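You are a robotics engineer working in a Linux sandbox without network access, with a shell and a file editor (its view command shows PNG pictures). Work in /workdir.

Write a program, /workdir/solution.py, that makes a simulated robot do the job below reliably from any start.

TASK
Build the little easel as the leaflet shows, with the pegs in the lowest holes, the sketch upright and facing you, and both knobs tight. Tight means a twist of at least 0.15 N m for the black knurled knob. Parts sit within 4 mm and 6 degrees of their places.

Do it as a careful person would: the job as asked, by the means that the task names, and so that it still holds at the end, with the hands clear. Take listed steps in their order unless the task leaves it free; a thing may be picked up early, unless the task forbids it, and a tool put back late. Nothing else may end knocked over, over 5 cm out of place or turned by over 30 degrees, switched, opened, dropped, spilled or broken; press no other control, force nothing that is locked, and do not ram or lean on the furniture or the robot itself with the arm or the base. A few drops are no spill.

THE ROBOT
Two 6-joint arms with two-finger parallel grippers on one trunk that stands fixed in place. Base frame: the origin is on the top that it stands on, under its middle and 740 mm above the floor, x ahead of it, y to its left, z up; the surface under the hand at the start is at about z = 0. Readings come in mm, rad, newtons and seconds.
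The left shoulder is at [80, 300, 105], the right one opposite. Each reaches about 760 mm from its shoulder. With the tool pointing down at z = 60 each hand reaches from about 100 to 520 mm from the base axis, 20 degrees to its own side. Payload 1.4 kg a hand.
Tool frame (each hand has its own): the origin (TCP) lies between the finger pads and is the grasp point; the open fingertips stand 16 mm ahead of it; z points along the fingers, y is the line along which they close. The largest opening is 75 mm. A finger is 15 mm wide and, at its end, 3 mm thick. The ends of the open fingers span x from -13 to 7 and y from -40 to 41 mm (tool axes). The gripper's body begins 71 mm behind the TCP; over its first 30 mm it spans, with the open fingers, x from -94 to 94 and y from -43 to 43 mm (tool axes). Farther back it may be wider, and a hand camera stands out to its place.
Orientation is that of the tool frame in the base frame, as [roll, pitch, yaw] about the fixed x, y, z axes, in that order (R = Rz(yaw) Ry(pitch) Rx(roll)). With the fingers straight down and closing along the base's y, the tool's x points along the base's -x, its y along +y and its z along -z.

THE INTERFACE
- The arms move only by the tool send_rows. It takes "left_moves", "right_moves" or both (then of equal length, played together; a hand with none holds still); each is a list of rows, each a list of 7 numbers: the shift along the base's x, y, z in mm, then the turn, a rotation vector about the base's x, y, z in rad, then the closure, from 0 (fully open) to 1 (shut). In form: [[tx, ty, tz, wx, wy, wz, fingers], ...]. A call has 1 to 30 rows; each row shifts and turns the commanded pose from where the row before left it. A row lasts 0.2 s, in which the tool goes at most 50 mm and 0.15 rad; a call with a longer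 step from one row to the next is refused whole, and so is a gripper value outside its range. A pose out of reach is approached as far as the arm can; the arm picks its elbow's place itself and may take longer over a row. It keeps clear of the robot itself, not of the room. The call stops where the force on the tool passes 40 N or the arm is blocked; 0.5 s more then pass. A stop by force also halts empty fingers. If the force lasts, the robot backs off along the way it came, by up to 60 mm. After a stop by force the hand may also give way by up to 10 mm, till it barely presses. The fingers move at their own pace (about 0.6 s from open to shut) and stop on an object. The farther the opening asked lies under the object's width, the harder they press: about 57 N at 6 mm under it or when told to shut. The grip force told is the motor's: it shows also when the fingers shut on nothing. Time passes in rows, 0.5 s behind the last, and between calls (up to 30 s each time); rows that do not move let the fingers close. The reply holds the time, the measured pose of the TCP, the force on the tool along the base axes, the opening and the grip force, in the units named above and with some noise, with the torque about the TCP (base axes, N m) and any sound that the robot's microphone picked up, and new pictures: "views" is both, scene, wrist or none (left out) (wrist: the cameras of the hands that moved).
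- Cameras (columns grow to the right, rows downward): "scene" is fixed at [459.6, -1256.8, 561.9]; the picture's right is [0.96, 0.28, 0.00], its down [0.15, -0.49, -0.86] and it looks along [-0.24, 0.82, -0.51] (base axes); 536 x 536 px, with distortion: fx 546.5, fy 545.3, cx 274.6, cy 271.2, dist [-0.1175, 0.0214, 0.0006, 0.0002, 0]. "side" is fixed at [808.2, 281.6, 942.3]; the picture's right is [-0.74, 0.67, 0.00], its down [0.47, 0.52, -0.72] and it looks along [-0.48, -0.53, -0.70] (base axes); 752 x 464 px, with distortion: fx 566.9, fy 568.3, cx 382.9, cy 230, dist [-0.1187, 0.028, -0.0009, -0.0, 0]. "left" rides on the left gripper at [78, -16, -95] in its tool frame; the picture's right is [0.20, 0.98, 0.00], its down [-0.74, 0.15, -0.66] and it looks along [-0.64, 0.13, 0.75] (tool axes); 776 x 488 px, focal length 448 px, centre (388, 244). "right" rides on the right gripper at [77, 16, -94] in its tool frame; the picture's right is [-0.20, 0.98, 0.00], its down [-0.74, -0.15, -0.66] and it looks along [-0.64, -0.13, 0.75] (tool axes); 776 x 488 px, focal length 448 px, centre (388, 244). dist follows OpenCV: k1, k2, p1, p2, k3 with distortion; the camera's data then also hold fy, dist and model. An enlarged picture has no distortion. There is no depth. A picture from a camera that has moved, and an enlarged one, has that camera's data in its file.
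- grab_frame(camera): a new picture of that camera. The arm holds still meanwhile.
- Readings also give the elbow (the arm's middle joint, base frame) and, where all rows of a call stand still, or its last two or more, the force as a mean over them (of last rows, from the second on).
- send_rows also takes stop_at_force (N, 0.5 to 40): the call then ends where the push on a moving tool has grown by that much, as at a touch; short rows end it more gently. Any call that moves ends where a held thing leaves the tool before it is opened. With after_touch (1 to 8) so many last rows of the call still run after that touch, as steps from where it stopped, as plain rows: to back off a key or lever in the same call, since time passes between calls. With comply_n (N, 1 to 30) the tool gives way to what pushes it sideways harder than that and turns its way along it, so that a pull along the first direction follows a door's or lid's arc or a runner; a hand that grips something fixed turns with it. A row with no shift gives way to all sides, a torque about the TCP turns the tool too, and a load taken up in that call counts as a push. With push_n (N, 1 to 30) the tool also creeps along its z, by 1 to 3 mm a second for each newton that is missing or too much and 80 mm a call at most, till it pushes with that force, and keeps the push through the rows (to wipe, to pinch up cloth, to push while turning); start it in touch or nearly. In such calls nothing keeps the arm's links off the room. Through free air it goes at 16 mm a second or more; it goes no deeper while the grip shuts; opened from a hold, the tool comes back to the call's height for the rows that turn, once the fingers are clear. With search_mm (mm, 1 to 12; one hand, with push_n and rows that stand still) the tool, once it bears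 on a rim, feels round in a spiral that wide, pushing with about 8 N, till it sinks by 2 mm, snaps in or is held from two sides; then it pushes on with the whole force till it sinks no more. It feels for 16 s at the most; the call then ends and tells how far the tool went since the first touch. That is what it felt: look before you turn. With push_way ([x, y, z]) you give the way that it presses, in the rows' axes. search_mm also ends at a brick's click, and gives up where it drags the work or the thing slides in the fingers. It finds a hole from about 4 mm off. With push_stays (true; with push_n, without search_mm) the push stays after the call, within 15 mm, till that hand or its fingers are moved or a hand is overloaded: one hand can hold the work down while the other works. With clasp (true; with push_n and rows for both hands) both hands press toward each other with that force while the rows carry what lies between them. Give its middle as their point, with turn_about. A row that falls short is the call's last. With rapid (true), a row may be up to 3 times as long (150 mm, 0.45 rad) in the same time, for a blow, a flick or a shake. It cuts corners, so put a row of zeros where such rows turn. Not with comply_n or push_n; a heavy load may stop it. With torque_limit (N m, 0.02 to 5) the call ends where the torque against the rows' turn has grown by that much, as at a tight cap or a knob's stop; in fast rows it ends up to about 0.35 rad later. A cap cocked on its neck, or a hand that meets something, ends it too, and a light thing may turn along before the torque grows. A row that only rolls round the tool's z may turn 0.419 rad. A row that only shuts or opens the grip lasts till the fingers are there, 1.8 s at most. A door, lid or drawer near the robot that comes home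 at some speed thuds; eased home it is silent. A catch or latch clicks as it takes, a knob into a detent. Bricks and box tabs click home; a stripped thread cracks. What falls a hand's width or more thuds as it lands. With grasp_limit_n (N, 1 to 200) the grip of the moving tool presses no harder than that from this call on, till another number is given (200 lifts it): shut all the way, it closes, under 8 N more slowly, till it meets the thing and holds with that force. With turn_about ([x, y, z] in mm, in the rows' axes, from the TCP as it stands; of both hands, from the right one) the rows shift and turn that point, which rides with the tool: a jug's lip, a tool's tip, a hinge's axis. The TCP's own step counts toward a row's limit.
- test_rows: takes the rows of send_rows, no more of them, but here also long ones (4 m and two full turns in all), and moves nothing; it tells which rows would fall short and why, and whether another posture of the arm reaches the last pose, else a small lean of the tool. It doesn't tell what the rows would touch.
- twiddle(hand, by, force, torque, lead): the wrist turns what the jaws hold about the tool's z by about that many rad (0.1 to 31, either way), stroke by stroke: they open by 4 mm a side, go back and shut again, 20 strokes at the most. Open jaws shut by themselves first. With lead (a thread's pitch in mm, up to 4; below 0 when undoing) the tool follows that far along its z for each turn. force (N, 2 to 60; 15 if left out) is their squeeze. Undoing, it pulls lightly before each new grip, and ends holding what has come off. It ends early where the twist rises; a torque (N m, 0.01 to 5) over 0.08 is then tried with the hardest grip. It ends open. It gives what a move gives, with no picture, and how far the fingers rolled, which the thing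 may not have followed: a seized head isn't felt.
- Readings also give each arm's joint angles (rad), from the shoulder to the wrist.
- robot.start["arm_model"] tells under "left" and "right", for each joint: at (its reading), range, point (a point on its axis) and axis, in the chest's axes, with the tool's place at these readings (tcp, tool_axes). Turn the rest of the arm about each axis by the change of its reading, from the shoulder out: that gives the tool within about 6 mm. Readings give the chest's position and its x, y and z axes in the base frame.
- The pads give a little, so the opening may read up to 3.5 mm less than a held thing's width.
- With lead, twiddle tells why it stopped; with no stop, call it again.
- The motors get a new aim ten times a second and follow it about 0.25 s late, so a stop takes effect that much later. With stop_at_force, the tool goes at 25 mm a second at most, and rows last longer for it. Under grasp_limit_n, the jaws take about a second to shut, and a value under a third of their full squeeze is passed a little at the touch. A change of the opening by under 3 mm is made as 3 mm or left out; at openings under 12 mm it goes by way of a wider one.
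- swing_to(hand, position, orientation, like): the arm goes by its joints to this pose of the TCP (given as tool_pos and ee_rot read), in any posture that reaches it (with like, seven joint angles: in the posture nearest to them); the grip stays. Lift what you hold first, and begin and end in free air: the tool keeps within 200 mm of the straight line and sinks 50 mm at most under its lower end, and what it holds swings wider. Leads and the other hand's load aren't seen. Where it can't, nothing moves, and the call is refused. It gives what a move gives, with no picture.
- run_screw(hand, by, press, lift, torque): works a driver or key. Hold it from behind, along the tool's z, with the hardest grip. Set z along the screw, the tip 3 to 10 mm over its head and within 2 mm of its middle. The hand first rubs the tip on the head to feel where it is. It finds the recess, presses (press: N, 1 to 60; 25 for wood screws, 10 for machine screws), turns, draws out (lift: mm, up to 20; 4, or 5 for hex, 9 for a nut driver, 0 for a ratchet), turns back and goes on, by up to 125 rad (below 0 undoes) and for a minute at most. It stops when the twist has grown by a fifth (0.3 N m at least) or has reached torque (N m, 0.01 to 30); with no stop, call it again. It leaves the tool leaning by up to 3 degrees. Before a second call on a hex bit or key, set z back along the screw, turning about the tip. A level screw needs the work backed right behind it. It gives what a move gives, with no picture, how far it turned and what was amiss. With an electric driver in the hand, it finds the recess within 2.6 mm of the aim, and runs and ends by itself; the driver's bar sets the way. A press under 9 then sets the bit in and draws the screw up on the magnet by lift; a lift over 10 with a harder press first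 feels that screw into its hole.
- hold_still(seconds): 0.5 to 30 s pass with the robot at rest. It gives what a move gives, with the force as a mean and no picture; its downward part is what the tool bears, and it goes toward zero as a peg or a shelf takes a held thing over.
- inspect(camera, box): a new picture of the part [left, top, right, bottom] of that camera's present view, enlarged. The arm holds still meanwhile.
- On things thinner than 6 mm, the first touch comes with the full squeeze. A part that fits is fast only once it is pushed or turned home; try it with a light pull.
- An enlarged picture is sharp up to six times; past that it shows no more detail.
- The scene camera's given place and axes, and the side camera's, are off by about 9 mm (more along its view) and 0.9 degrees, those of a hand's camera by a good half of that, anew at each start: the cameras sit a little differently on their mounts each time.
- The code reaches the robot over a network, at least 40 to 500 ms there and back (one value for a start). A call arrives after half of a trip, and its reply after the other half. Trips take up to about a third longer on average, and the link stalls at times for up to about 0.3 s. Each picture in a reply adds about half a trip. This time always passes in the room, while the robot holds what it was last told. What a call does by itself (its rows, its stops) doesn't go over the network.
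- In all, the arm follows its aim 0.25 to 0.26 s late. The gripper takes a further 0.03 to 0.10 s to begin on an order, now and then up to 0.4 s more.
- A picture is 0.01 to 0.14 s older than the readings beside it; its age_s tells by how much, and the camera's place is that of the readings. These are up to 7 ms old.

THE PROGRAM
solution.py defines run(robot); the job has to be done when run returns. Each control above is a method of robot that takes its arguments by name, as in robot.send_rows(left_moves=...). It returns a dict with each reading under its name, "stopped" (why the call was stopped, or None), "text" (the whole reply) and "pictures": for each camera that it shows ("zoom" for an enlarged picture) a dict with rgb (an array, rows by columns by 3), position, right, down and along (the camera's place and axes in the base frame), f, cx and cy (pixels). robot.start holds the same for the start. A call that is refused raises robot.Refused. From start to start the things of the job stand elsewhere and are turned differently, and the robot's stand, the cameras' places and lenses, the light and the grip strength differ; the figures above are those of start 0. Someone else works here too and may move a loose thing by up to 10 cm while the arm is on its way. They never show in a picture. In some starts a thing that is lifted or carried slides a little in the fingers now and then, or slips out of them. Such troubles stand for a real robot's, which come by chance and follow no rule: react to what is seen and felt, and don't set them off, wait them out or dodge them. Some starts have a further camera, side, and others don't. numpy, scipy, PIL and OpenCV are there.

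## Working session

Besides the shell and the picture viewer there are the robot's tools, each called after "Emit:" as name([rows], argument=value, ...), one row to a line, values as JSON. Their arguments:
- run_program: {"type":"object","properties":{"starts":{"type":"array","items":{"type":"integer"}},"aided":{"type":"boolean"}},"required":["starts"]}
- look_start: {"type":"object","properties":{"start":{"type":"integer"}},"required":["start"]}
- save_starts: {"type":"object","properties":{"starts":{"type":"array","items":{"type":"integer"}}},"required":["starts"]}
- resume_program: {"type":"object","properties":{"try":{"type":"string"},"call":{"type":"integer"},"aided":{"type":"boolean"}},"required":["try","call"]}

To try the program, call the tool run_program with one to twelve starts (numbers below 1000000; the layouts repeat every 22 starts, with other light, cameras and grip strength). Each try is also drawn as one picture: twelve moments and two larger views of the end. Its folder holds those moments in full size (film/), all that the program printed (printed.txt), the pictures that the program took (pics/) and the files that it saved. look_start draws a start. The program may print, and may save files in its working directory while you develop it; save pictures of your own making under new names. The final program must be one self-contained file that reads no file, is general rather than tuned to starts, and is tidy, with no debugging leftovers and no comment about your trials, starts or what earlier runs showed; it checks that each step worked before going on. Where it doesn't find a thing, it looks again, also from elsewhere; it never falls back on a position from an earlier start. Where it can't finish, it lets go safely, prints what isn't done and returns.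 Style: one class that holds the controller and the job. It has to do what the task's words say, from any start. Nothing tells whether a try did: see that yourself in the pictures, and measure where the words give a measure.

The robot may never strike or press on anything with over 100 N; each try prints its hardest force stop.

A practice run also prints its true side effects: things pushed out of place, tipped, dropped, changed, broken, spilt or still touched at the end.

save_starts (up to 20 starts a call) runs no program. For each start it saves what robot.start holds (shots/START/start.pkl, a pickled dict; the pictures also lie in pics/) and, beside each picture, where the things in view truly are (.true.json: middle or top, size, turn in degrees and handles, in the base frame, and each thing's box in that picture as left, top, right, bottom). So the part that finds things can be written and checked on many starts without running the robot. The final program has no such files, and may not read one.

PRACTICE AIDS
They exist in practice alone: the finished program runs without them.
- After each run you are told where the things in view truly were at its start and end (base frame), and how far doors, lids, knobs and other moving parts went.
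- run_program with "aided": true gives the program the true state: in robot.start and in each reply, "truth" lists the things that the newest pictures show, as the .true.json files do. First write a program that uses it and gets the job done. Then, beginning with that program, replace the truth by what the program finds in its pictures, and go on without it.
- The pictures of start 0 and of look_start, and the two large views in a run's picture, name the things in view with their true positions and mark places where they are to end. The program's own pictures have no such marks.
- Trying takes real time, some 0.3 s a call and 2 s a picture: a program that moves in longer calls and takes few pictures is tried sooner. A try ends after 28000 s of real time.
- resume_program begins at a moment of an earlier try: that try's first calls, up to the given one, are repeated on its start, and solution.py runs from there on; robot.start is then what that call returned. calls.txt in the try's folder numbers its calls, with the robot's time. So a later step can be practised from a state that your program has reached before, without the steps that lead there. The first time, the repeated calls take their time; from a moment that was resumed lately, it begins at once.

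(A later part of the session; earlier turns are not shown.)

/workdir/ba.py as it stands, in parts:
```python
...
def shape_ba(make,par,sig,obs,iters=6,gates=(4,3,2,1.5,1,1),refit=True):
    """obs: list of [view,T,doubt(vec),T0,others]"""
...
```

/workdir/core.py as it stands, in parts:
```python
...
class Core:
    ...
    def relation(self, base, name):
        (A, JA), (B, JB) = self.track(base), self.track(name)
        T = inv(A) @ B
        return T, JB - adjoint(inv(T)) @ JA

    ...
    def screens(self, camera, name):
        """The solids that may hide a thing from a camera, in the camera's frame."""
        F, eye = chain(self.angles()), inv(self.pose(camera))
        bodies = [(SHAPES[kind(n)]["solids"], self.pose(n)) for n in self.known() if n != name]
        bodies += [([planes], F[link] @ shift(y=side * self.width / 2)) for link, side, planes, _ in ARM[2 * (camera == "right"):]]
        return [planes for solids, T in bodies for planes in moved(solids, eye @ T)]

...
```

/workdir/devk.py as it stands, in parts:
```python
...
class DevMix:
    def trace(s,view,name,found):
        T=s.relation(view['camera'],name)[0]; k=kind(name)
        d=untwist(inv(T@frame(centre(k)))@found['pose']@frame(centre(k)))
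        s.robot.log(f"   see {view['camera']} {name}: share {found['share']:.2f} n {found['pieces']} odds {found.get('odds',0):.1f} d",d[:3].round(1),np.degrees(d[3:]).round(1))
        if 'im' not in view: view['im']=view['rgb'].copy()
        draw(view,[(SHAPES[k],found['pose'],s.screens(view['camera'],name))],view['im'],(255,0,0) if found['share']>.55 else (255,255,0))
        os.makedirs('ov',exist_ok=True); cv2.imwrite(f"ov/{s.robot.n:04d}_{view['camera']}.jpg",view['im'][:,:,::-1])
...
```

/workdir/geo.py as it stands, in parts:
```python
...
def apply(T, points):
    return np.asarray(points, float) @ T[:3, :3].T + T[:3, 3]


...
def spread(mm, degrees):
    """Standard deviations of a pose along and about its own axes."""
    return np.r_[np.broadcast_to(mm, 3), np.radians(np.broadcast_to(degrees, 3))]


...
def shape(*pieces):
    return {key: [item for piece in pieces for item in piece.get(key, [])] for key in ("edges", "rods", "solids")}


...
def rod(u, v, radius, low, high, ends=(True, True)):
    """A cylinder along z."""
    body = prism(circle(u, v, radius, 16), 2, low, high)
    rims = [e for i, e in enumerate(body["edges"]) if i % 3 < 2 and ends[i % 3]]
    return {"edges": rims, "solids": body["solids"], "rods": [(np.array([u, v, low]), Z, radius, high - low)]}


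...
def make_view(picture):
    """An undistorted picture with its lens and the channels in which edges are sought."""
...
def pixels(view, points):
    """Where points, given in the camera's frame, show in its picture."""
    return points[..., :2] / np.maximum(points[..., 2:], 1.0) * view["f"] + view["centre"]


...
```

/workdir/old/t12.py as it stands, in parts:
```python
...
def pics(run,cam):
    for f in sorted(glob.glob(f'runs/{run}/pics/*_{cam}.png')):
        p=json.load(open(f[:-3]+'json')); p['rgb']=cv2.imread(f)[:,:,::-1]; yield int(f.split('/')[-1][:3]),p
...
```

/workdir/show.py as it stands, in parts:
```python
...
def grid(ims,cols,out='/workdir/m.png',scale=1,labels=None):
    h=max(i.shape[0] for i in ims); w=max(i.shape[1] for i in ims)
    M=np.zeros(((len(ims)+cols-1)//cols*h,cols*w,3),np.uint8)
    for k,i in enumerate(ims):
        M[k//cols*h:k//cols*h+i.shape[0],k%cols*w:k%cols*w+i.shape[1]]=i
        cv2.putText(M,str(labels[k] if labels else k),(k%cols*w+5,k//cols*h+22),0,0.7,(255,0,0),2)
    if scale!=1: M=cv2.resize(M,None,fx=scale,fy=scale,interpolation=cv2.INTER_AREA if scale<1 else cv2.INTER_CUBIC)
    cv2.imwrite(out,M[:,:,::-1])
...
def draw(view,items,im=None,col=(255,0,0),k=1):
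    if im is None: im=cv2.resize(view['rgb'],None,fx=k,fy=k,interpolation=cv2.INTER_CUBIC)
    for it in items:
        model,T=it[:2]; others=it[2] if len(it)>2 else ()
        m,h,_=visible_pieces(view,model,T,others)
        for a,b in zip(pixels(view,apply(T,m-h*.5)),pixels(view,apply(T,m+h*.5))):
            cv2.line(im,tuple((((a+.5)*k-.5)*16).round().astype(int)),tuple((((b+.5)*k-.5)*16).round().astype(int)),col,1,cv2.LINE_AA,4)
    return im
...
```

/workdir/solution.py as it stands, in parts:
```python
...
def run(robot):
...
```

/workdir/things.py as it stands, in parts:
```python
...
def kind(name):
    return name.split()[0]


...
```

View /workdir/m.png

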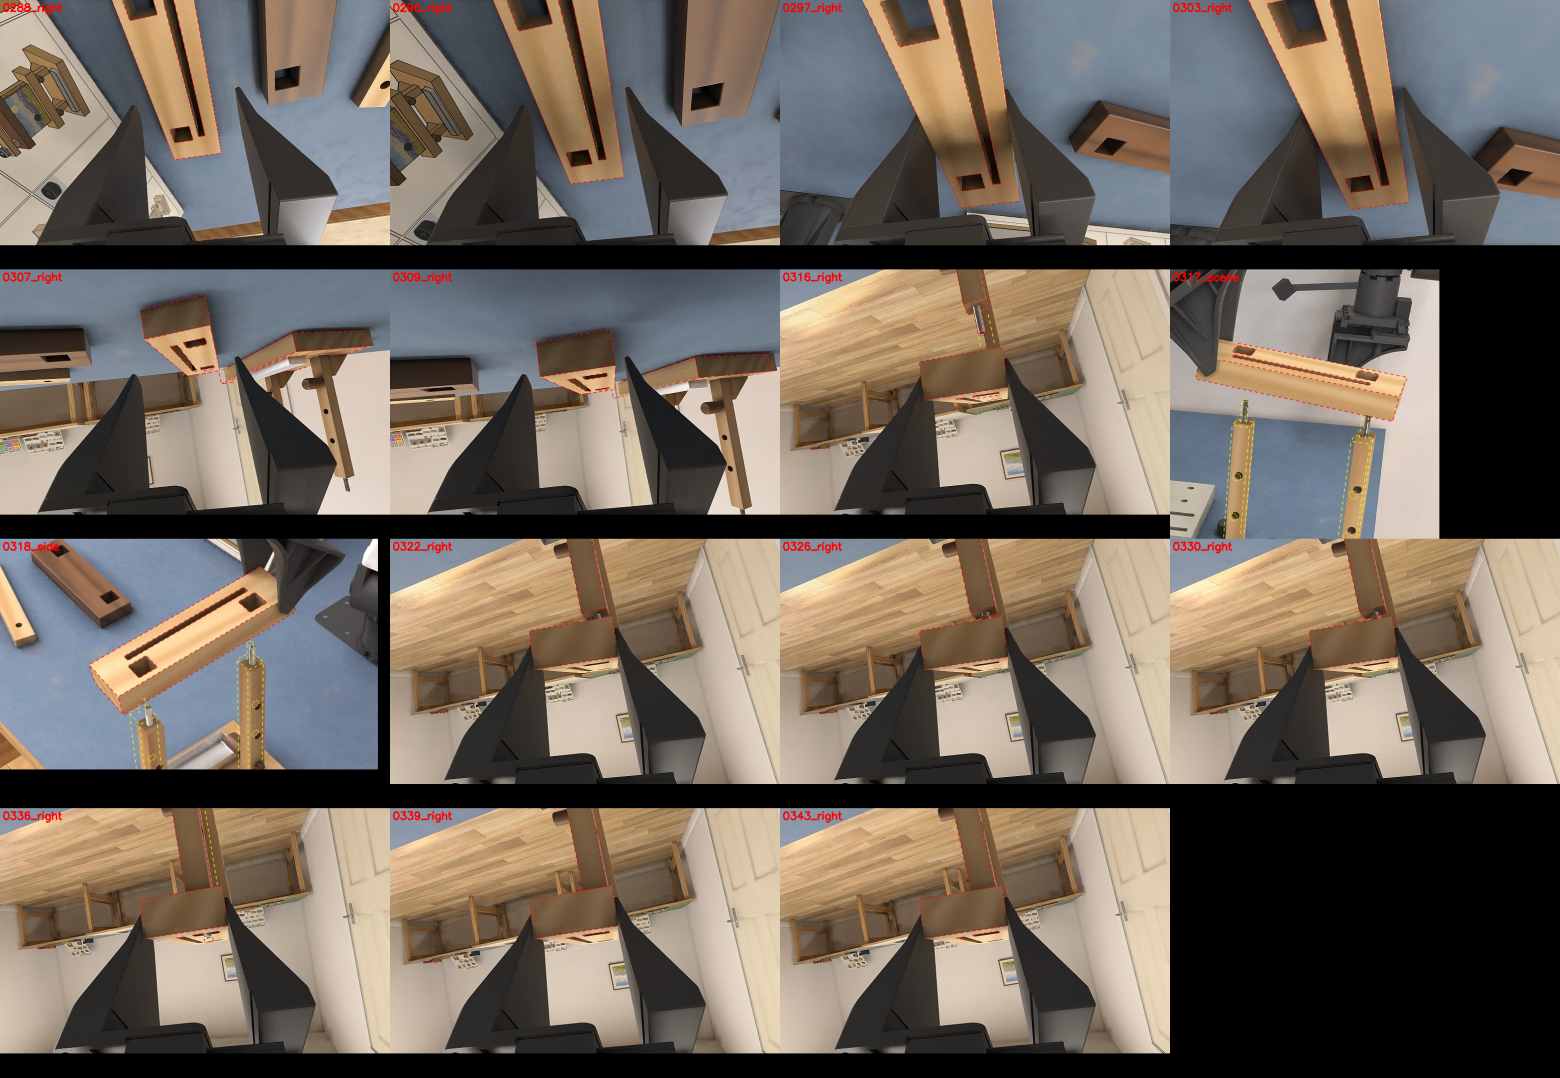

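```bash
cd /workdir; cat runs/017_start0/log.txt runs/018_start0/log.txt | grep "see \(right\|scene\|side\) \(plinth\|holder\)\|STEP\|^slide" | awk '{$1=$1};1' | cut -c1-110 | sed 's/see //; s/share //' | head -120
```

```text
scene plinth: 0.99 n 206 odds 1.3 d [-9.3 5.5 -5.4] [ 0.5 -0.2 -0.1]
scene holder: 1.00 n 72 odds 0.4 d [0.3 0.6 0.1] [ 0.1 0. -0.3]
side plinth: 0.98 n 131 odds 0.8 d [-3.6 -2.1 -7.4] [-0.2 -0.2 -0.5]
side holder: 1.00 n 72 odds 0.3 d [ 0.2 -0.2 0. ] [-0. 0.1 -0. ]
right plinth: 1.00 n 198 odds 1.4 d [ -7.1 -10.8 -6.1] [-3.1 0.9 2.2]
right holder: 1.00 n 26 odds 0.5 d [-0.1 -0.1 -0.5] [-0.1 -0. 0. ]
right plinth: 1.00 n 161 odds 2.3 d [1.8 3.2 1.1] [ 0. -0.4 0.4]
right holder: 0.00 n 0 odds 0.0 d [ 0. 0. -0.] [0. 0. 0.]
right holder: 1.00 n 62 odds 1.0 d [1.8 1.6 1.6] [ 0.3 -0.1 -0.2]
right plinth: 0.97 n 39 odds 1.2 d [-0.3 0.5 -0.6] [ 0.1 0.1 -0. ]
right plinth: 0.00 n 0 odds 0.0 d [ 0. -0. -0.] [0. 0. 0.]
right holder: 0.00 n 0 odds 0.0 d [ 0. -0. 0.] [0. 0. 0.]
STEP trough
right plinth: 1.00 n 159 odds 2.1 d [ 0.1 2.1 -3.1] [0.3 0.2 0.1]
right plinth: 0.99 n 157 odds 1.6 d [-0.9 0.7 -1.3] [0.1 0.1 0.1]
right plinth: 1.00 n 97 odds 0.9 d [0.6 0.9 1. ] [ 0. -0.2 0.2]
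scene plinth: 0.99 n 168 odds 1.3 d [ 0.1 0.8 -0.6] [ 0.1 -0. 0. ]
side plinth: 1.00 n 225 odds 0.8 d [-0.2 -0.4 -0.4] [-0.1 -0. 0. ]
right plinth: 1.00 n 96 odds 0.9 d [-0.2 0.4 0.4] [ 0. -0.1 0.1]
right plinth: 1.00 n 100 odds 1.0 d [ 0.3 -0.7 -0.2] [-0. -0.1 -0.2]
right plinth: 1.00 n 125 odds 1.3 d [-0.2 -0.4 0.3] [ 0. -0.1 -0.2]
scene plinth: 0.99 n 163 odds 1.0 d [ 0. 0.7 -0.4] [ 0.1 -0.1 0. ]
STEP upright 1
slide plinth 20 [ 381.84 -254.77 -58. ] [-31.76 82.2 37.57]
right plinth: 0.99 n 177 odds 3.5 d [-0.3 4.7 2.2] [ 0.3 -0.1 0.2]
right plinth: 0.96 n 163 odds 1.1 d [-0.2 0. 0.5] [-0.1 -0.1 -0.1]
right plinth: 0.98 n 176 odds 0.8 d [-1.9 2.3 0.2] [ 0.4 -0. 0.5]
right plinth: 1.00 n 32 odds 0.9 d [ 1.1 -1.5 -1.5] [-0.2 -0.1 -0.1]
right plinth: 1.00 n 34 odds 1.6 d [-2.1 0.8 -0.9] [-0.1 0.1 0.2]
right plinth: 1.00 n 119 odds 2.6 d [-3.8 0.6 0.5] [ 0.3 0.6 -0.1]
scene plinth: 1.00 n 145 odds 1.3 d [0.6 0.7 0. ] [ 0.1 -0. -0.2]
side plinth: 1.00 n 82 odds 0.6 d [0.2 0.1 0.2] [ 0. -0. -0.]
right plinth: 1.00 n 141 odds 1.6 d [-0.9 0.2 0.7] [ 0.1 0.1 -0. ]
right plinth: 0.97 n 120 odds 1.4 d [-0.4 0.3 -0.1] [ 0.4 0.3 -0.3]
right plinth: 0.93 n 127 odds 1.6 d [-0.1 -0.4 1.2] [ 0.2 0.1 -0.1]
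right plinth: 0.94 n 127 odds 1.0 d [-0.5 -0.2 0.1] [ 0. 0.1 -0. ]
right plinth: 0.99 n 139 odds 2.4 d [-2.5 0.6 0.8] [0. 0. 0.5]
right plinth: 1.00 n 150 odds 2.2 d [-2.7 1.8 -0.2] [0.3 0.4 0.5]
scene plinth: 1.00 n 123 odds 1.4 d [ 0.1 -0.1 -0.2] [ 0. -0.1 0.1]
STEP upright 2
right plinth: 0.99 n 117 odds 1.5 d [-1.7 0.9 -0.2] [-0.1 0.2 0.5]
scene plinth: 1.00 n 108 odds 0.6 d [ 0.1 -0. -0. ] [ 0. -0. 0.]
side plinth: 0.97 n 114 odds 1.8 d [0.3 0.2 0.4] [-0. 0. 0.1]
right plinth: 0.98 n 123 odds 0.9 d [-0.6 0.1 -0. ] [-0. 0.1 0.1]
right plinth: 0.98 n 113 odds 1.4 d [ 1. -0.3 -0.2] [ 0.2 0.1 -0.2]
right plinth: 1.00 n 140 odds 2.2 d [-2.1 1.2 -0.3] [-0.1 0.4 0.5]
scene plinth: 1.00 n 67 odds 0.6 d [0.2 0. 0. ] [0. 0. 0.]
STEP brace 1
right holder: 1.00 n 8 odds 1.2 d [0.5 3.4 1.7] [ 0.6 -0.1 -0. ]
STEP brace 1
right holder: 0.98 n 51 odds 2.0 d [2.8 2.6 2.6] [ 0.6 -0.4 -0.5]
right holder: 1.00 n 39 odds 0.9 d [0.2 1.1 0. ] [ 0.2 -0. -0.1]
right plinth: 1.00 n 71 odds 0.9 d [0.5 1. 0.4] [0.1 0. 0.2]
right holder: 1.00 n 59 odds 1.2 d [0. 0.8 1.1] [ 0.1 0. -0.1]
right plinth: 0.99 n 74 odds 0.7 d [-0.1 0.5 -0.4] [0. 0.1 0.1]
right holder: 1.00 n 69 odds 1.2 d [-0.1 0.7 0.9] [ 0.1 0. -0.1]
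right plinth: 0.91 n 54 odds 1.6 d [1.1 0.4 2.7] [ 0.3 0.1 -0.3]
right holder: 1.00 n 56 odds 4.1 d [-1.5 2.2 1.6] [ 0.3 0.3 -0.1]
right plinth: 1.00 n 80 odds 1.7 d [ 1.9 -0.5 0.7] [-0.2 -0.1 0.1]
scene plinth: 1.00 n 157 odds 1.8 d [-0.2 0.2 -0.1] [ 0. -0.1 0.1]
side plinth: 1.00 n 118 odds 1.3 d [0.1 0.5 0.4] [0. 0. 0.]
right plinth: 0.99 n 99 odds 1.0 d [-0.2 0.9 0.1] [0. 0.1 0.1]
right plinth: 1.00 n 105 odds 0.8 d [-0.2 0.4 0.5] [0.1 0.1 0.1]
right plinth: 0.99 n 115 odds 1.9 d [ 0.7 -0.6 -1.9] [-0.2 0.1 -0.1]
right plinth: 1.00 n 117 odds 1.5 d [0.3 0.9 2. ] [ 0.2 -0. 0.1]
right plinth: 1.00 n 105 odds 0.8 d [-0.3 0.7 0.9] [ 0.1 -0.2 0.2]
right plinth: 1.00 n 129 odds 1.1 d [-0.7 0.3 0.4] [-0.1 0.1 0.3]
scene plinth: 1.00 n 129 odds 1.6 d [-0.2 0.2 -0. ] [ 0. -0.1 0. ]
STEP brace 2
right holder: 1.00 n 53 odds 1.3 d [-0.5 2.9 1.2] [ 0.5 -0. 0.2]
right holder: 1.00 n 49 odds 0.7 d [0.6 1. 0.2] [ 0.2 -0.1 -0. ]
right plinth: 1.00 n 62 odds 0.6 d [ 0.7 -0.1 -0.1] [-0. -0. -0.]
right holder: 1.00 n 64 odds 0.4 d [0.3 0. 0.2] [ 0. -0. -0.]
right plinth: 0.99 n 70 odds 1.0 d [-1. 1. -0.3] [0.1 0. 0.3]
right holder: 1.00 n 70 odds 0.8 d [-0.5 0.4 0.5] [0.1 0. 0. ]
right plinth: 0.98 n 52 odds 1.5 d [ 1.6 -0.4 2. ] [ 0.3 0.1 -0.5]
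right holder: 1.00 n 57 odds 2.9 d [-0.1 1.4 1.4] [ 0.3 0.2 -0.2]
right plinth: 1.00 n 84 odds 1.2 d [ 1.8 0. -0.1] [ 0.2 0. -0.3]
scene plinth: 1.00 n 129 odds 1.8 d [-0.3 0. 0.1] [ 0. -0.1 0. ]
side plinth: 0.98 n 190 odds 1.8 d [0.1 0.4 0.3] [-0.1 0. 0.1]
right plinth: 1.00 n 104 odds 0.6 d [-0.1 0.2 -0.1] [-0.1 0. 0.1]
right plinth: 1.00 n 130 odds 1.0 d [-0.6 0.7 0.3] [-0. -0.1 0.2]
right plinth: 1.00 n 111 odds 0.6 d [0.5 0.2 0.2] [0. 0. 0.]
scene plinth: 1.00 n 117 odds 1.3 d [-0. -0.1 0.1] [ 0. -0.1 -0. ]
STEP peg 1
slide upright 1 20 [ 396.69 -252.68 -100. ] [ 0. -9.27 81.63]
right plinth: 1.00 n 10 odds 0.6 d [-0.9 -0.5 -1.4] [-0.2 0.2 0. ]
right plinth: 0.98 n 46 odds 0.5 d [-0.4 -0.2 -0.5] [-0.1 0.1 -0. ]
right plinth: 0.94 n 36 odds 1.0 d [-3.9 0.5 0.5] [-0. 0.1 3.2]
right holder: 0.98 n 49 odds 1.2 d [0.3 2.3 2.1] [ 0.5 0. -0. ]
right holder: 0.98 n 62 odds 1.5 d [-1.6 1.4 0.7] [0.3 0.1 0.2]
right plinth: 0.98 n 100 odds 2.4 d [-1. -3.1 -3.9] [-0.5 -0.3 0.8]
scene plinth: 1.00 n 37 odds 1.1 d [-1. -0.1 0.2] [0. 0.1 0.2]
side plinth: 1.00 n 65 odds 1.1 d [-0.4 -0. -0.2] [-0. 0. 0.2]
right plinth: 0.99 n 92 odds 1.5 d [-1.7 -0.7 -0.5] [ 0.1 -0. 0.3]
right plinth: 0.98 n 100 odds 0.6 d [-0.3 -0.5 0. ] [ 0. -0. 0.1]
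right plinth: 1.00 n 107 odds 0.9 d [ 0.5 -0.4 -0.4] [-0.1 -0. -0.1]
right plinth: 0.84 n 86 odds 1.2 d [-1.3 -1.3 -0.9] [-0.1 -0.1 0.3]
right plinth: 0.95 n 106 odds 1.4 d [ 1.7 -1.2 -1.4] [-0.3 -0.1 -0.1]
scene plinth: 0.93 n 58 odds 1.3 d [-0.1 0.1 -0.1] [-0.1 0. -0.1]
STEP peg 2
right holder: 1.00 n 55 odds 3.4 d [-1.9 4.8 2.5] [0.9 0.1 0.5]
right holder: 1.00 n 70 odds 1.8 d [-1.3 1.8 -0.1] [0.3 0.3 0.1]
right plinth: 0.99 n 96 odds 2.1 d [-0.5 -3.3 -3.5] [-0.5 -0.2 0.4]
scene plinth: 0.12 n 8 odds 0.2 d [0. 0. 0.] [-0. -0. 0.]
side plinth: 0.96 n 144 odds 1.1 d [-0.1 0.2 -0.1] [-0. -0. 0.]
right plinth: 0.91 n 101 odds 0.4 d [ 0.1 -0.1 0.2] [0. 0. 0.]
right plinth: 0.95 n 82 odds 0.9 d [-0.1 -1. -0.9] [-0.1 0.1 0.1]
right plinth: 0.97 n 95 odds 2.4 d [-2.4 -0.8 -0.4] [ 0.2 -0. 0.8]
right plinth: 1.00 n 77 odds 1.4 d [ 0.5 0.1 -1. ] [ 0.3 -0.1 0.4]
right plinth: 1.00 n 77 odds 1.0 d [ 0.9 0.1 -0.5] [ 0.1 -0.1 0.1]
right plinth: 0.92 n 98 odds 3.0 d [-2.8 -0.9 0. ] [0.2 0.1 0.8]
right plinth: 1.00 n 83 odds 1.5 d [-0.2 -0.7 -0.3] [0.2 0. 0.5]
right plinth: 0.99 n 83 odds 1.2 d [-0.1 0.1 0.1] [0.1 0. 0.2]
right plinth: 0.99 n 89 odds 1.4 d [1.3 0.4 0.4] [ 0.2 -0. 0.1]
right plinth: 0.38 n 96 odds 1.7 d [-3. -1.7 1.3] [-0.2 0.3 0.3]
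scene plinth: 0.00 n 47 odds 0.1 d [-0. 0. 0.] [ 0. -0. 0.]
STEP ledge
right plinth: 0.00 n 0 odds 0.0 d [-0. -0. 0.] [0. 0. 0.]
right plinth: 0.00 n 0 odds 0.0 d [ 0. 0. -0.] [0. 0. 0.]
```

```bash
cd /workdir; grep "peg 2:\|^hover peg 2\|led in peg 2" runs/018_start0/log.txt | cut -c1-120; ls runs/018_start0/pics | head -5; python3 - <<'E'
import cv2,numpy as np,glob
a=[cv2.imread(f'/workdir/runs/018_start0/ov/{n}.jpg') for n in ('0245_right','0247_side','0280_right')]
print([x.shape for x in a])
o=[cv2.resize(a[0][60:330,260:460],None,fx=3,fy=3,interpolation=cv2.INTER_CUBIC),cv2.resize(a[2][60:330,260:460],None,fx=3,fy=3,interpolation=cv2.INTER_CUBIC)]
s=cv2.resize(a[1],None,fx=810/a[1].shape[0],fy=810/a[1].shape[0])
cv2.imwrite('/workdir/m.png',np.hstack(o+[s[:,300:1000]]))
E
```

```text
   see right peg 2: share 1.00 n 37 odds 0.3 d [ 0.   0.2 -0. ] [0. 0. 0.]
   see right peg 2: share 0.97 n 37 odds 0.6 d [ 0.1 -0.1  0.2] [ 0.   0.2 -0. ]
   see right peg 2: share 0.92 n 25 odds 1.7 d [ 2.2 -0.3  2.5] [-0.3 -3.5 -0.1]
   see scene peg 2: share 0.00 n 0 odds 0.0 d [ 0.  0. -0.] [0. 0. 0.]
   see side peg 2: share 0.84 n 31 odds 1.3 d [-0.9  0.4  0.4] [-0.2  0.3  0.2]
   see right peg 2: share 0.96 n 25 odds 0.4 d [ 0.1 -0.1  0.2] [-0.  -0.5 -0. ]
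hover peg 2 [ 5.86 -1.53  1.68]
   see right peg 2: share 0.88 n 25 odds 0.5 d [ 0.3 -0.1 -0.3] [-0.1 -0.4 -0. ]
hover peg 2 [-0.99  1.61 -0.  ]
   see right peg 2: share 1.00 n 16 odds 0.2 d [ 0.3 -0.  -0.1] [-0.  -0.1 -0. ]
led in peg 2 [ 2.36  1.29 27.55  0.65 -0.71  0.13]
   see right peg 2: share 0.92 n 25 odds 0.2 d [ 0.3 -0.1 -0.1] [-0.1  0.2 -0. ]
hover peg 2 [-2.87 -0.89 -2.2 ]
   see right peg 2: share 0.93 n 30 odds 0.6 d [ 0.5 -0.1  0.6] [-0.   0.3 -0. ]
hover peg 2 [-1.14  1.22  0.5 ]
   see right peg 2: share 1.00 n 16 odds 0.5 d [ 0.1  0.  -0.7] [-0.   0.1  0. ]
led in peg 2 [ 5.29  2.38 29.35  0.85 -2.23  0.  ]
   see right peg 2: share 0.97 n 30 odds 0.5 d [ 0.2 -0.   0.7] [-0.  -0.1 -0. ]
hover peg 2 [-5.16  2.93 -0.05]
   see right peg 2: share 0.96 n 27 odds 0.4 d [-0.3  0.  -0.5] [-0.  -0.2  0. ]
hover peg 2 [-0.76  1.03  0.05]
   see right peg 2: share 0.93 n 14 odds 0.2 d [ 0.3 -0.  -0.2] [-0.  -0.1 -0. ]
led in peg 2 [ 3.66 -1.04 21.05 -0.8  -0.43 -1.04]
   see right peg 2: share 0.31 n 26 odds 0.5 d [ 1.  -0.   0.4] [-0.2  0.6 -0.1]
   see scene peg 2: share 0.00 n 0 odds 0.0 d [ 0. -0.  0.] [0. 0. 0.]
128_zoom.json
128_zoom.png
131_right.json
131_right.png
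133_right.json
[(488, 776, 3), (459, 752, 3), (488, 776, 3)]
```

View /workdir/m.png

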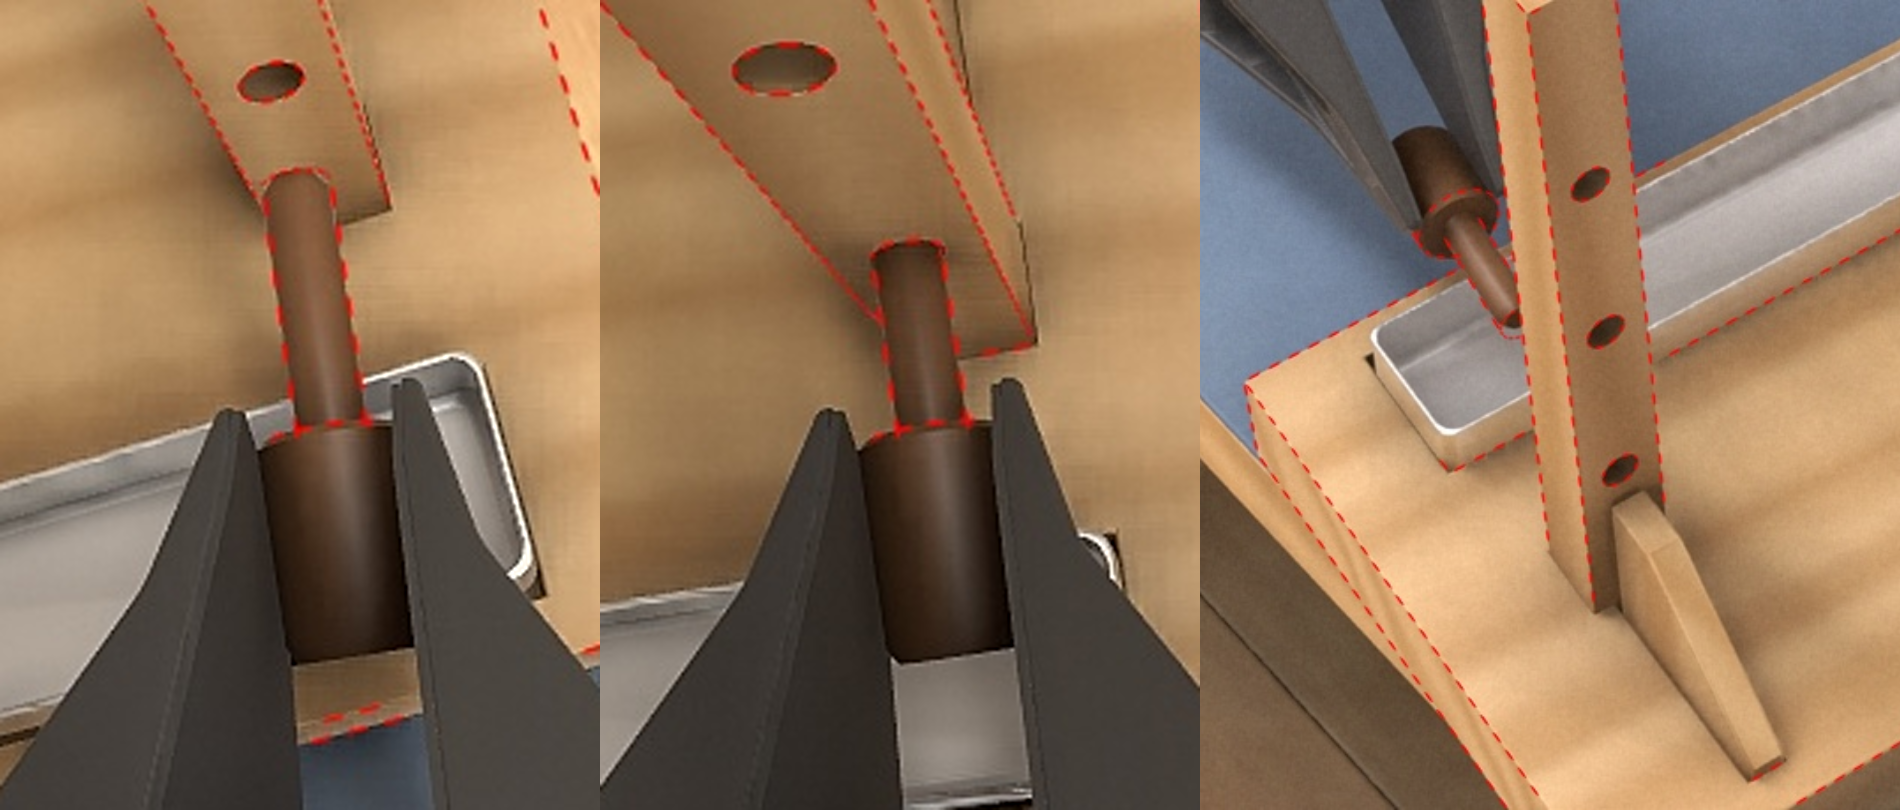

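```bash
cd /workdir; cat ba.py show.py; ls runs/018_start0/pics | tr '\n' ' ' | cut -c1-1500; cat runs/018_start0/pics/131_right.json | head -c 600; head -c 700 runs/018_start0/calls.txt
```

```text
from show import *
np.set_printoptions(precision=2,suppress=True,linewidth=200)
def tool(st,h): return frame(st[h+'_tool_pos'],Rotation.from_euler('xyz',st[h+'_ee_rot']).as_matrix())
def shape_ba(make,par,sig,obs,iters=6,gates=(4,3,2,1.5,1,1),refit=True):
    """obs: list of [view,T,doubt(vec),T0,others]"""
    par=np.array(par,float); par0=par.copy(); sig=np.broadcast_to(np.array(sig,float),par.shape); n=len(par)
    for it in range(iters):
        m=make(par); E=np.array(m['edges']); dE=[(np.array(make(par+0.01*np.eye(n)[k])['edges'])-E)/0.01 for k in range(n)]
        H=np.diag(1/sig**2); g=(par0-par)/sig**2; keep=[]; res=[]
        for o in obs:
            v,T,d,T0=o[:4]; others=o[4] if len(o)>4 else ()
            pcs=visible_pieces(v,m,T,others)
            if len(pcs[0])<5: keep.append(None); continue
            gate=gates[min(it,len(gates)-1)]
            st,J=edge_profiles(v,T,pcs,int(3*gate+4)); off,w=edge_peaks(v,st,4)
            like=w*np.exp(-.5*(off/gate)**2); k=like.argmax(1); r=off[np.arange(len(k)),k]; W=like.max(1)
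            a=E[:,0];b=E[:,1]; t=((pcs[0][:,None]-a)*(b-a)).sum(2)/((b-a)**2).sum(1); t=t.clip(0,1)
            D=np.linalg.norm(a+t[...,None]*(b-a)-pcs[0][:,None],axis=2); e=D.argmin(1); t=t[np.arange(len(e)),e]; ok=D.min(1)<1e-3
            Jp=np.array([((dE[k][e,0]*(1-t[:,None])+dE[k][e,1]*t[:,None])*J[:,:3]).sum(1)*ok for k in range(n)]).T
            Pi=np.diag(1/d**2); Hxx=(J.T*W)@J+Pi; gx=J.T@(W*r)-Pi@untwist(inv(T0)@T); Hxp=(J.T*W)@Jp
            H+=(Jp.T*W)@Jp-Hxp.T@np.linalg.solve(Hxx,Hxp); g+=Jp.T@(W*r)-Hxp.T@np.linalg.solve(Hxx,gx); keep.append((Hxx,gx,Hxp)); res+=list(r[W>.2])
        dp=np.linalg.solve(H,g); par+=dp
        for o,k in zip(obs,keep):
            if k: o[1]=o[1]@twist(np.linalg.solve(k[0],k[1]-k[2]@dp))
    print('rms',np.std(res),len(res)); print('par',par); print('sd ',np.sqrt(np.diag(np.linalg.inv(H))))
    return par
import pickle,sys,cv2,numpy as np
def load(run): return pickle.load(open(f'/workdir/runs/{run}/rec.pkl','rb'))
def grid(ims,cols,out='/workdir/m.png',scale=1,labels=None):
    h=max(i.shape[0] for i in ims); w=max(i.shape[1] for i in ims)
    M=np.zeros(((len(ims)+cols-1)//cols*h,cols*w,3),np.uint8)
    for k,i in enumerate(ims):
        M[k//cols*h:k//cols*h+i.shape[0],k%cols*w:k%cols*w+i.shape[1]]=i
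        cv2.putText(M,str(labels[k] if labels else k),(k%cols*w+5,k//cols*h+22),0,0.7,(255,0,0),2)
    if scale!=1: M=cv2.resize(M,None,fx=scale,fy=scale,interpolation=cv2.INTER_AREA if scale<1 else cv2.INTER_CUBIC)
    cv2.imwrite(out,M[:,:,::-1])
from geo import *
def draw(view,items,im=None,col=(255,0,0),k=1):
    if im is None: im=cv2.resize(view['rgb'],None,fx=k,fy=k,interpolation=cv2.INTER_CUBIC)
    for it in items:
        model,T=it[:2]; others=it[2] if len(it)>2 else ()
        m,h,_=visible_pieces(view,model,T,others)
        for a,b in zip(pixels(view,apply(T,m-h*.5)),pixels(view,apply(T,m+h*.5))):
            cv2.line(im,tuple((((a+.5)*k-.5)*16).round().astype(int)),tuple((((b+.5)*k-.5)*16).round().astype(int)),col,1,cv2.LINE_AA,4)
    return im
def rectify(view,T,x0,x1,y0,y1,z,k=5):
    xs=np.arange(x0,x1,1/k);ys=np.arange(y0,y1,1/k)
    G=np.stack(np.broadcast_arrays(xs[:,None],ys[None,:],z),-1)
    uv=pixels(view,apply(T,G)).astype(np.float32)
    return cv2.remap(view['rgb'],uv,None,cv2.INTER_CUBIC)
128_zoom.json 128_zoom.png 131_right.json 131_right.png 133_right.json 133_right.png 138_right.json 138_right.png 143_right.json 143_right.png 145_right.json 145_right.png 152_right.json 152_right.png 153_zoom.json 153_zoom.png 154_zoom.json 154_zoom.png 156_right.json 156_right.png 161_right.json 161_right.png 164_right.json 164_right.png 168_right.json 168_right.png 173_right.json 173_right.png 176_right.json 176_right.png 177_zoom.json 177_zoom.png 180_right.json 180_right.png 182_right.json 182_right.png 189_right.json 189_right.png 194_right.json 194_right.png 197_right.json 197_right.png 202_right.json 202_right.png 203_zoom.json 203_zoom.png 204_zoom.json 204_zoom.png 206_right.json 206_right.png 212_right.json 212_right.png 215_right.json 215_right.png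 216_zoom.json 216_zoom.png 220_right.json 220_right.png 222_right.json 222_right.png 231_right.json 231_right.png 234_right.json 234_right.png 236_right.json 236_right.png 247_right.json 247_right.png 248_zoom.json 248_zoom.png 249_zoom.json 249_zoom.png 251_right.json 251_right.png 255_right.json 255_right.png 258_right.json 258_right.png 262_right.json 262_right.png 267_right.json 267_right.png 268_zoom.json 268_zoom.png 273_right.json 273_right.png 275_right.json 275_right.png 284_right.json 284_right.png 285_zoom.json 285_zoom.png 286_zoom.json 286_zoom.png 288_right.json 288_right.png 292_right.json 292_right.png 297_right.json 297_right.png 300_right.json 300_right.png 305_right.json 305_right.png 308_right.json 3
{"position": [173.0, -80.6, 198.7], "right": [0.1569, 0.9872, -0.0284], "down": [0.7537, -0.1012, 0.6494], "along": [0.6383, -0.1233, -0.7598], "f": 448.3, "cx": 388.0, "cy": 244.0, "age_s": 0.029}1 0.2 s inspect
2 1.5 s inspect
3 9.0 s send_rows
4 9.1 s grab_frame
5 14.0 s send_rows
6 14.1 s grab_frame
7 18.1 s send_rows
8 18.2 s grab_frame
9 23.7 s send_rows
10 23.8 s grab_frame
11 28.1 s send_rows
12 28.2 s grab_frame
13 30.1 s send_rows
14 30.2 s grab_frame
15 32.3 s send_rows
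16 33.5 s send_rows
17 34.6 s send_rows
18 36.2 s send_rows
19 38.0 s send_rows
20 40.3 s send_rows
21 40.3 s grab_frame
22 40.7 s inspect
23 41.1 s inspect
24 42.7 s send_rows
25 42.8 s grab_frame
26 44.2 s send_rows
27 45.4 s send_rows
28 49.6 s send_rows
29 49.6 s grab_frame
30 51.2 s send_rows
31 52.8 s send_rows
32 52.8 s grab_frame
33 53.3 s inspect
34 59.7 s send_rows
35 59.7 s grab_frame
36 61.5 s se
```

```bash
cd /workdir; python3 - <<'E'
s=open('devk.py').read()
s=s.replace("""        if 'im' not in view: view['im']=view['rgb'].copy()""","""        os.makedirs('obs',exist_ok=True)
        if 'im' not in view: view['im']=view['rgb'].copy(); view['id']=f"{s.robot.n:04d}_{view['camera']}"; cv2.imwrite(f"obs/{view['id']}.png",view['rgb'][:,:,::-1])
        H=s.relation(view['camera'],name)[1]
        with open('obs/obs.pkl','ab') as f: pickle.dump(dict(id=view['id'],f=view['f'],centre=view['centre'],pose=view['pose'],name=name,guess=T,cover=H@s.cover@H.T,found=found,parent=s.parent[name],screens=[p.astype('f4') for p in s.screens(view['camera'],name)]),f)""")
s+='''
def observations(run):
    out=[];views={}
    with open(f'{run}/obs/obs.pkl','rb') as f:
        while f.peek(1): out.append(pickle.load(f)|{'run':run})
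    return out
def view_of(o):
    C=o['pose']; return make_view(dict(rgb=cv2.imread(f"{o['run']}/obs/{o['id']}.png")[:,:,::-1],f=o['f'],cx=o['centre'][0]+.5,cy=o['centre'][1]+.5,position=C[:3,3],right=C[:3,0],down=C[:3,1],along=C[:3,2]))
'''
open('devk.py','w').write(s)
E
cat > replay.py <<'E'
from devk import *
import json,glob,solution
class Replay:
    class Refused(Exception): pass
    def __init__(s,run,prev=None,call=0):
        s.calls=s.load(run); s.pics=sorted(glob.glob(f'/workdir/runs/{run}/pics/*.json'),key=lambda f:int(f.split('/')[-1].split('_')[0]))
        s.start=[c for c in s.load(prev) if c[0]<=call and 'right_tool_pos' in c[3]][-1][3]
        n=sum(c[1] in('grab_frame','inspect') for c in s.calls); s.pics=s.pics[-n:]
    def load(s,run):
        o=[]
        with open(f'/workdir/runs/{run}/raw.pkl','rb') as f:
            while f.peek(1): o.append(pickle.load(f))
        return o
    def __getattr__(s,name):
        def call(**kw):
            n,nm,_,r=s.calls.pop(0); assert nm==name,(n,nm,name); r=dict(r,text='')
            if name in('grab_frame','inspect'):
                f=s.pics.pop(0); p=json.load(open(f)); p['rgb']=cv2.imread(f[:-4]+'png')[:,:,::-1]; r['pictures']={'zoom' if name=='inspect' else kw['camera']:p}
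            return r
        return call
DevMix.check=lambda s,n=None:None
os.makedirs('/tmp/rp',exist_ok=True); os.chdir('/tmp/rp'); os.system('rm -rf obs')
solution.run(Replay(sys.argv[1],sys.argv[2],int(sys.argv[3])))
E
time python3 replay.py 018_start0 017_start0 105 2>&1 | tail -8
```

```text
                      ~~~~~~~~~~~~~~~~~~~~^^^^^^^^^^^^^^^^^^^^^^^^^^^^^^^^^^^^^^^^^^^^^^^
  File "/workdir/devk.py", line 19, in call
    t0=time.time(); r=fn(**kw); s.n+=1; s.take(r); s.time=r.get('time_s',s.time); s.last=r; s.spent[name]=s.spent.get(name,0)+time.time()-t0
                      ~~^^^^^^
  File "/workdir/replay.py", line 16, in call
    n,nm,_,r=s.calls.pop(0); assert nm==name,(n,nm,name); r=dict(r,text='')
                                    ^^^^^^^^
AssertionError: (358, 'grab_frame', 'send_rows')
real	0m52.930s
user	1m20.497s
sys	0m2.179s
```

```bash
cd /workdir; cat > t_peg.py <<'E'
from devk import *
from ba import shape_ba
O=[o for o in observations('/tmp/rp') if kind(o['name'])=='peg' and o['found']['pieces']>=20 and o['found']['share']>.55]
print([(o['id'],o['parent']) for o in O])
def cone(z0,r0,z1,r1,n=16):
    a=np.arange(n)*2*np.pi/n; return None
def make(p):
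    rt,lt,rs,h,rh,ch=p
    return shape(rod(0,0,rt,0,lt,(True,False)),rod(0,0,rs,lt,h,(True,False)),rod(0,0,rh,h,55-ch,(True,True)))
obs=[[view_of(o),o['found']['pose'],spread(5,[5,5,1]),o['found']['pose'],[s.astype(float) for s in o['screens']]] for o in O if o['parent']!='plinth']
for start in ([2.7,2,4,31,9,.3],[3,3,4,31,9,.8]):
    p=shape_ba(make,start,[1,1,.001,1,.001,1],obs,8,(2,1.5,1))
from show import grid
ims=[]
for v,T,_,_,sc in obs[:24]:
    uv=pixels(v,apply(T,[0,0,27])); im=draw(v,[(make(p),T,sc)],k=3); r=int(v['f']/apply(T,[0,0,27])[2]*33*3)
    ims.append(cv2.resize(cv2.getRectSubPix(im,(2*r,2*r),tuple(map(float,uv*3))),(300,300),interpolation=cv2.INTER_AREA))
grid(ims,6)
E
python3 t_peg.py
```

```text
[('0200_right', 'holder'), ('0202_right', 'holder'), ('0211_right', 'hand'), ('0213_side', 'hand'), ('0215_right', 'hand'), ('0219_right', 'hand'), ('0222_right', 'hand'), ('0225_right', 'hand'), ('0230_right', 'plinth'), ('0235_right', 'holder'), ('0237_right', 'holder'), ('0245_right', 'hand'), ('0247_side', 'hand'), ('0249_right', 'hand'), ('0253_right', 'hand'), ('0261_right', 'hand'), ('0265_right', 'hand'), ('0271_right', 'hand'), ('0275_right', 'hand')]
rms 0.46806157857355396 602
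par [ 2.53  1.72  4.   31.27  9.   -1.26]
sd  [0.11 0.1  0.   0.25 0.   0.3 ]
rms 0.5015807448487035 580
par [ 2.49  1.85  4.   31.89  9.    0.02]
sd  [0.11 0.1  0.   0.25 0.   0.32]
```

View /workdir/m.png

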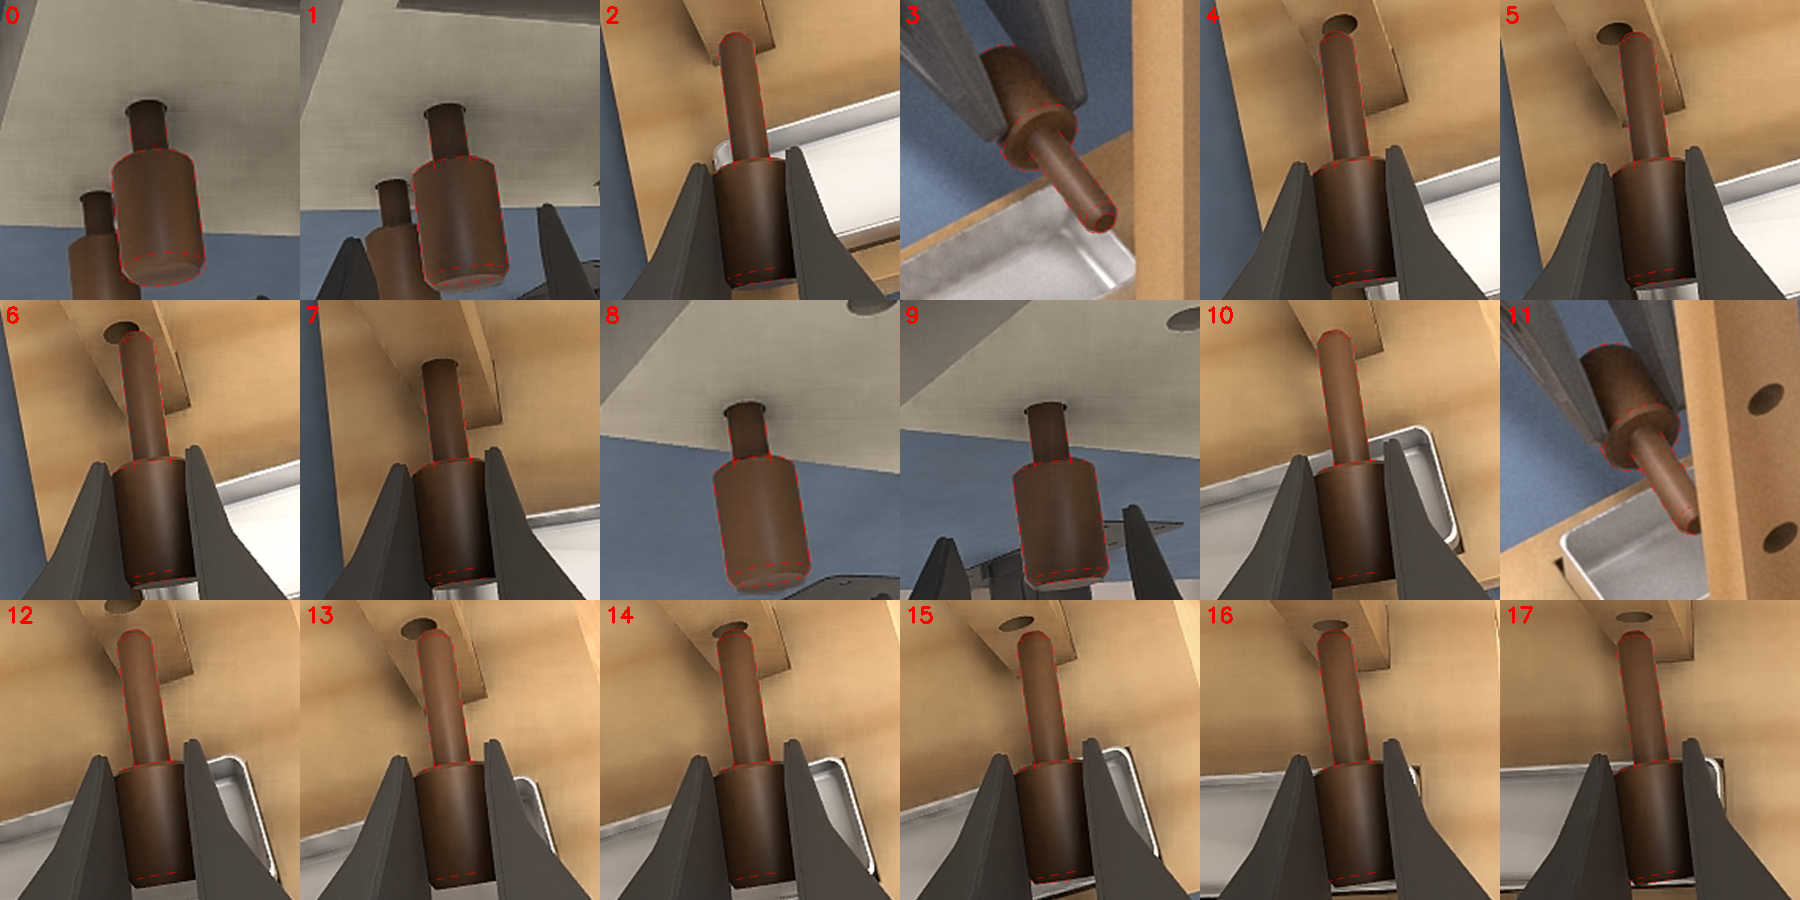

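```bash
cd /workdir; python3 - <<'E'
s=open('t_peg.py').read()
s=s.replace("rt,lt,rs,h,rh,ch=p","rt,lt,rs,h,rh,ch,rr=p").replace("rod(0,0,rh,h,55-ch,(True,True)))","rod(0,0,rh,h,55-ch,(True,True)),rod(0,0,rr,55-ch,55,(False,True)))")
s=s.replace("([2.7,2,4,31,9,.3],[3,3,4,31,9,.8])","([2.5,1.7,4,30,9,1.5,7.5],[2.5,2,4,31,9,2,7])").replace("[1,1,.001,1,.001,1]","[1,1,.001,1,.001,1,1]")
open('t_peg.py','w').write(s)
E
python3 t_peg.py | tail -6; cat stiff.py | head -30
```

```text
rms 0.5753525266510138 715
par [ 2.6   1.69  4.   30.73  9.    1.46  7.42]
sd  [0.1  0.1  0.   0.1  0.   0.1  0.14]
rms 0.5508155062864494 706
par [ 2.58  1.7   4.   30.8   9.    1.7   7.4 ]
sd  [0.1  0.1  0.   0.1  0.   0.11 0.14]
from devk import *
def load(run):
    f=open(f'/workdir/runs/{run}/raw.pkl','rb'); out=[]
    while True:
        try: out.append(pickle.load(f))
        except EOFError: return out
def jac(h,q):
    F=chain(h,q); ax=F[np.arange(6),:3,AXES]; return np.c_[cross(ax,F[6,:3,3]-F[:6,:3,3])/1000,ax].T
def rd(r,h): return frame(r[h+'_tool_pos'],Rotation.from_euler('xyz',r[h+'_ee_rot']).as_matrix())
if __name__=='__main__':
    h='right'; prev=None; A=[];B=[]
    for n,name,kw,r in load(sys.argv[1]):
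        if name!='send_rows' or h+'_moves' not in kw: continue
        T=rd(r,h); q=joints(h,T); tau=jac(h,q).T@np.r_[r[h+'_force'],r[h+'_ft_torque']]
        if prev is not None:
            C=prev[0].copy()
            for m in kw[h+'_moves']: C=frame(C[:3,3]+m[:3],rot(m[3:6])@C[:3,:3])
            dc=np.degrees(joints(h,C)-prev[1]); dq=np.degrees(q-prev[1])
            print(n,'dcmd',dc,'dq',dq,'tau',tau)
            if np.abs(dc).max()<8 and 'push_n' not in kw: A.append(np.radians(dc-dq)); B.append(tau-prev[2])
        prev=(T,q,tau)
    A=np.array(A);B=np.array(B)
    print('kp',-(A*B).sum(0)/(A*A).sum(0),'inv',-(B*B).sum(0)/(A*B).sum(0),'corr',[np.corrcoef(A[:,i],B[:,i])[0,1].round(2) for i in range(6)])
```

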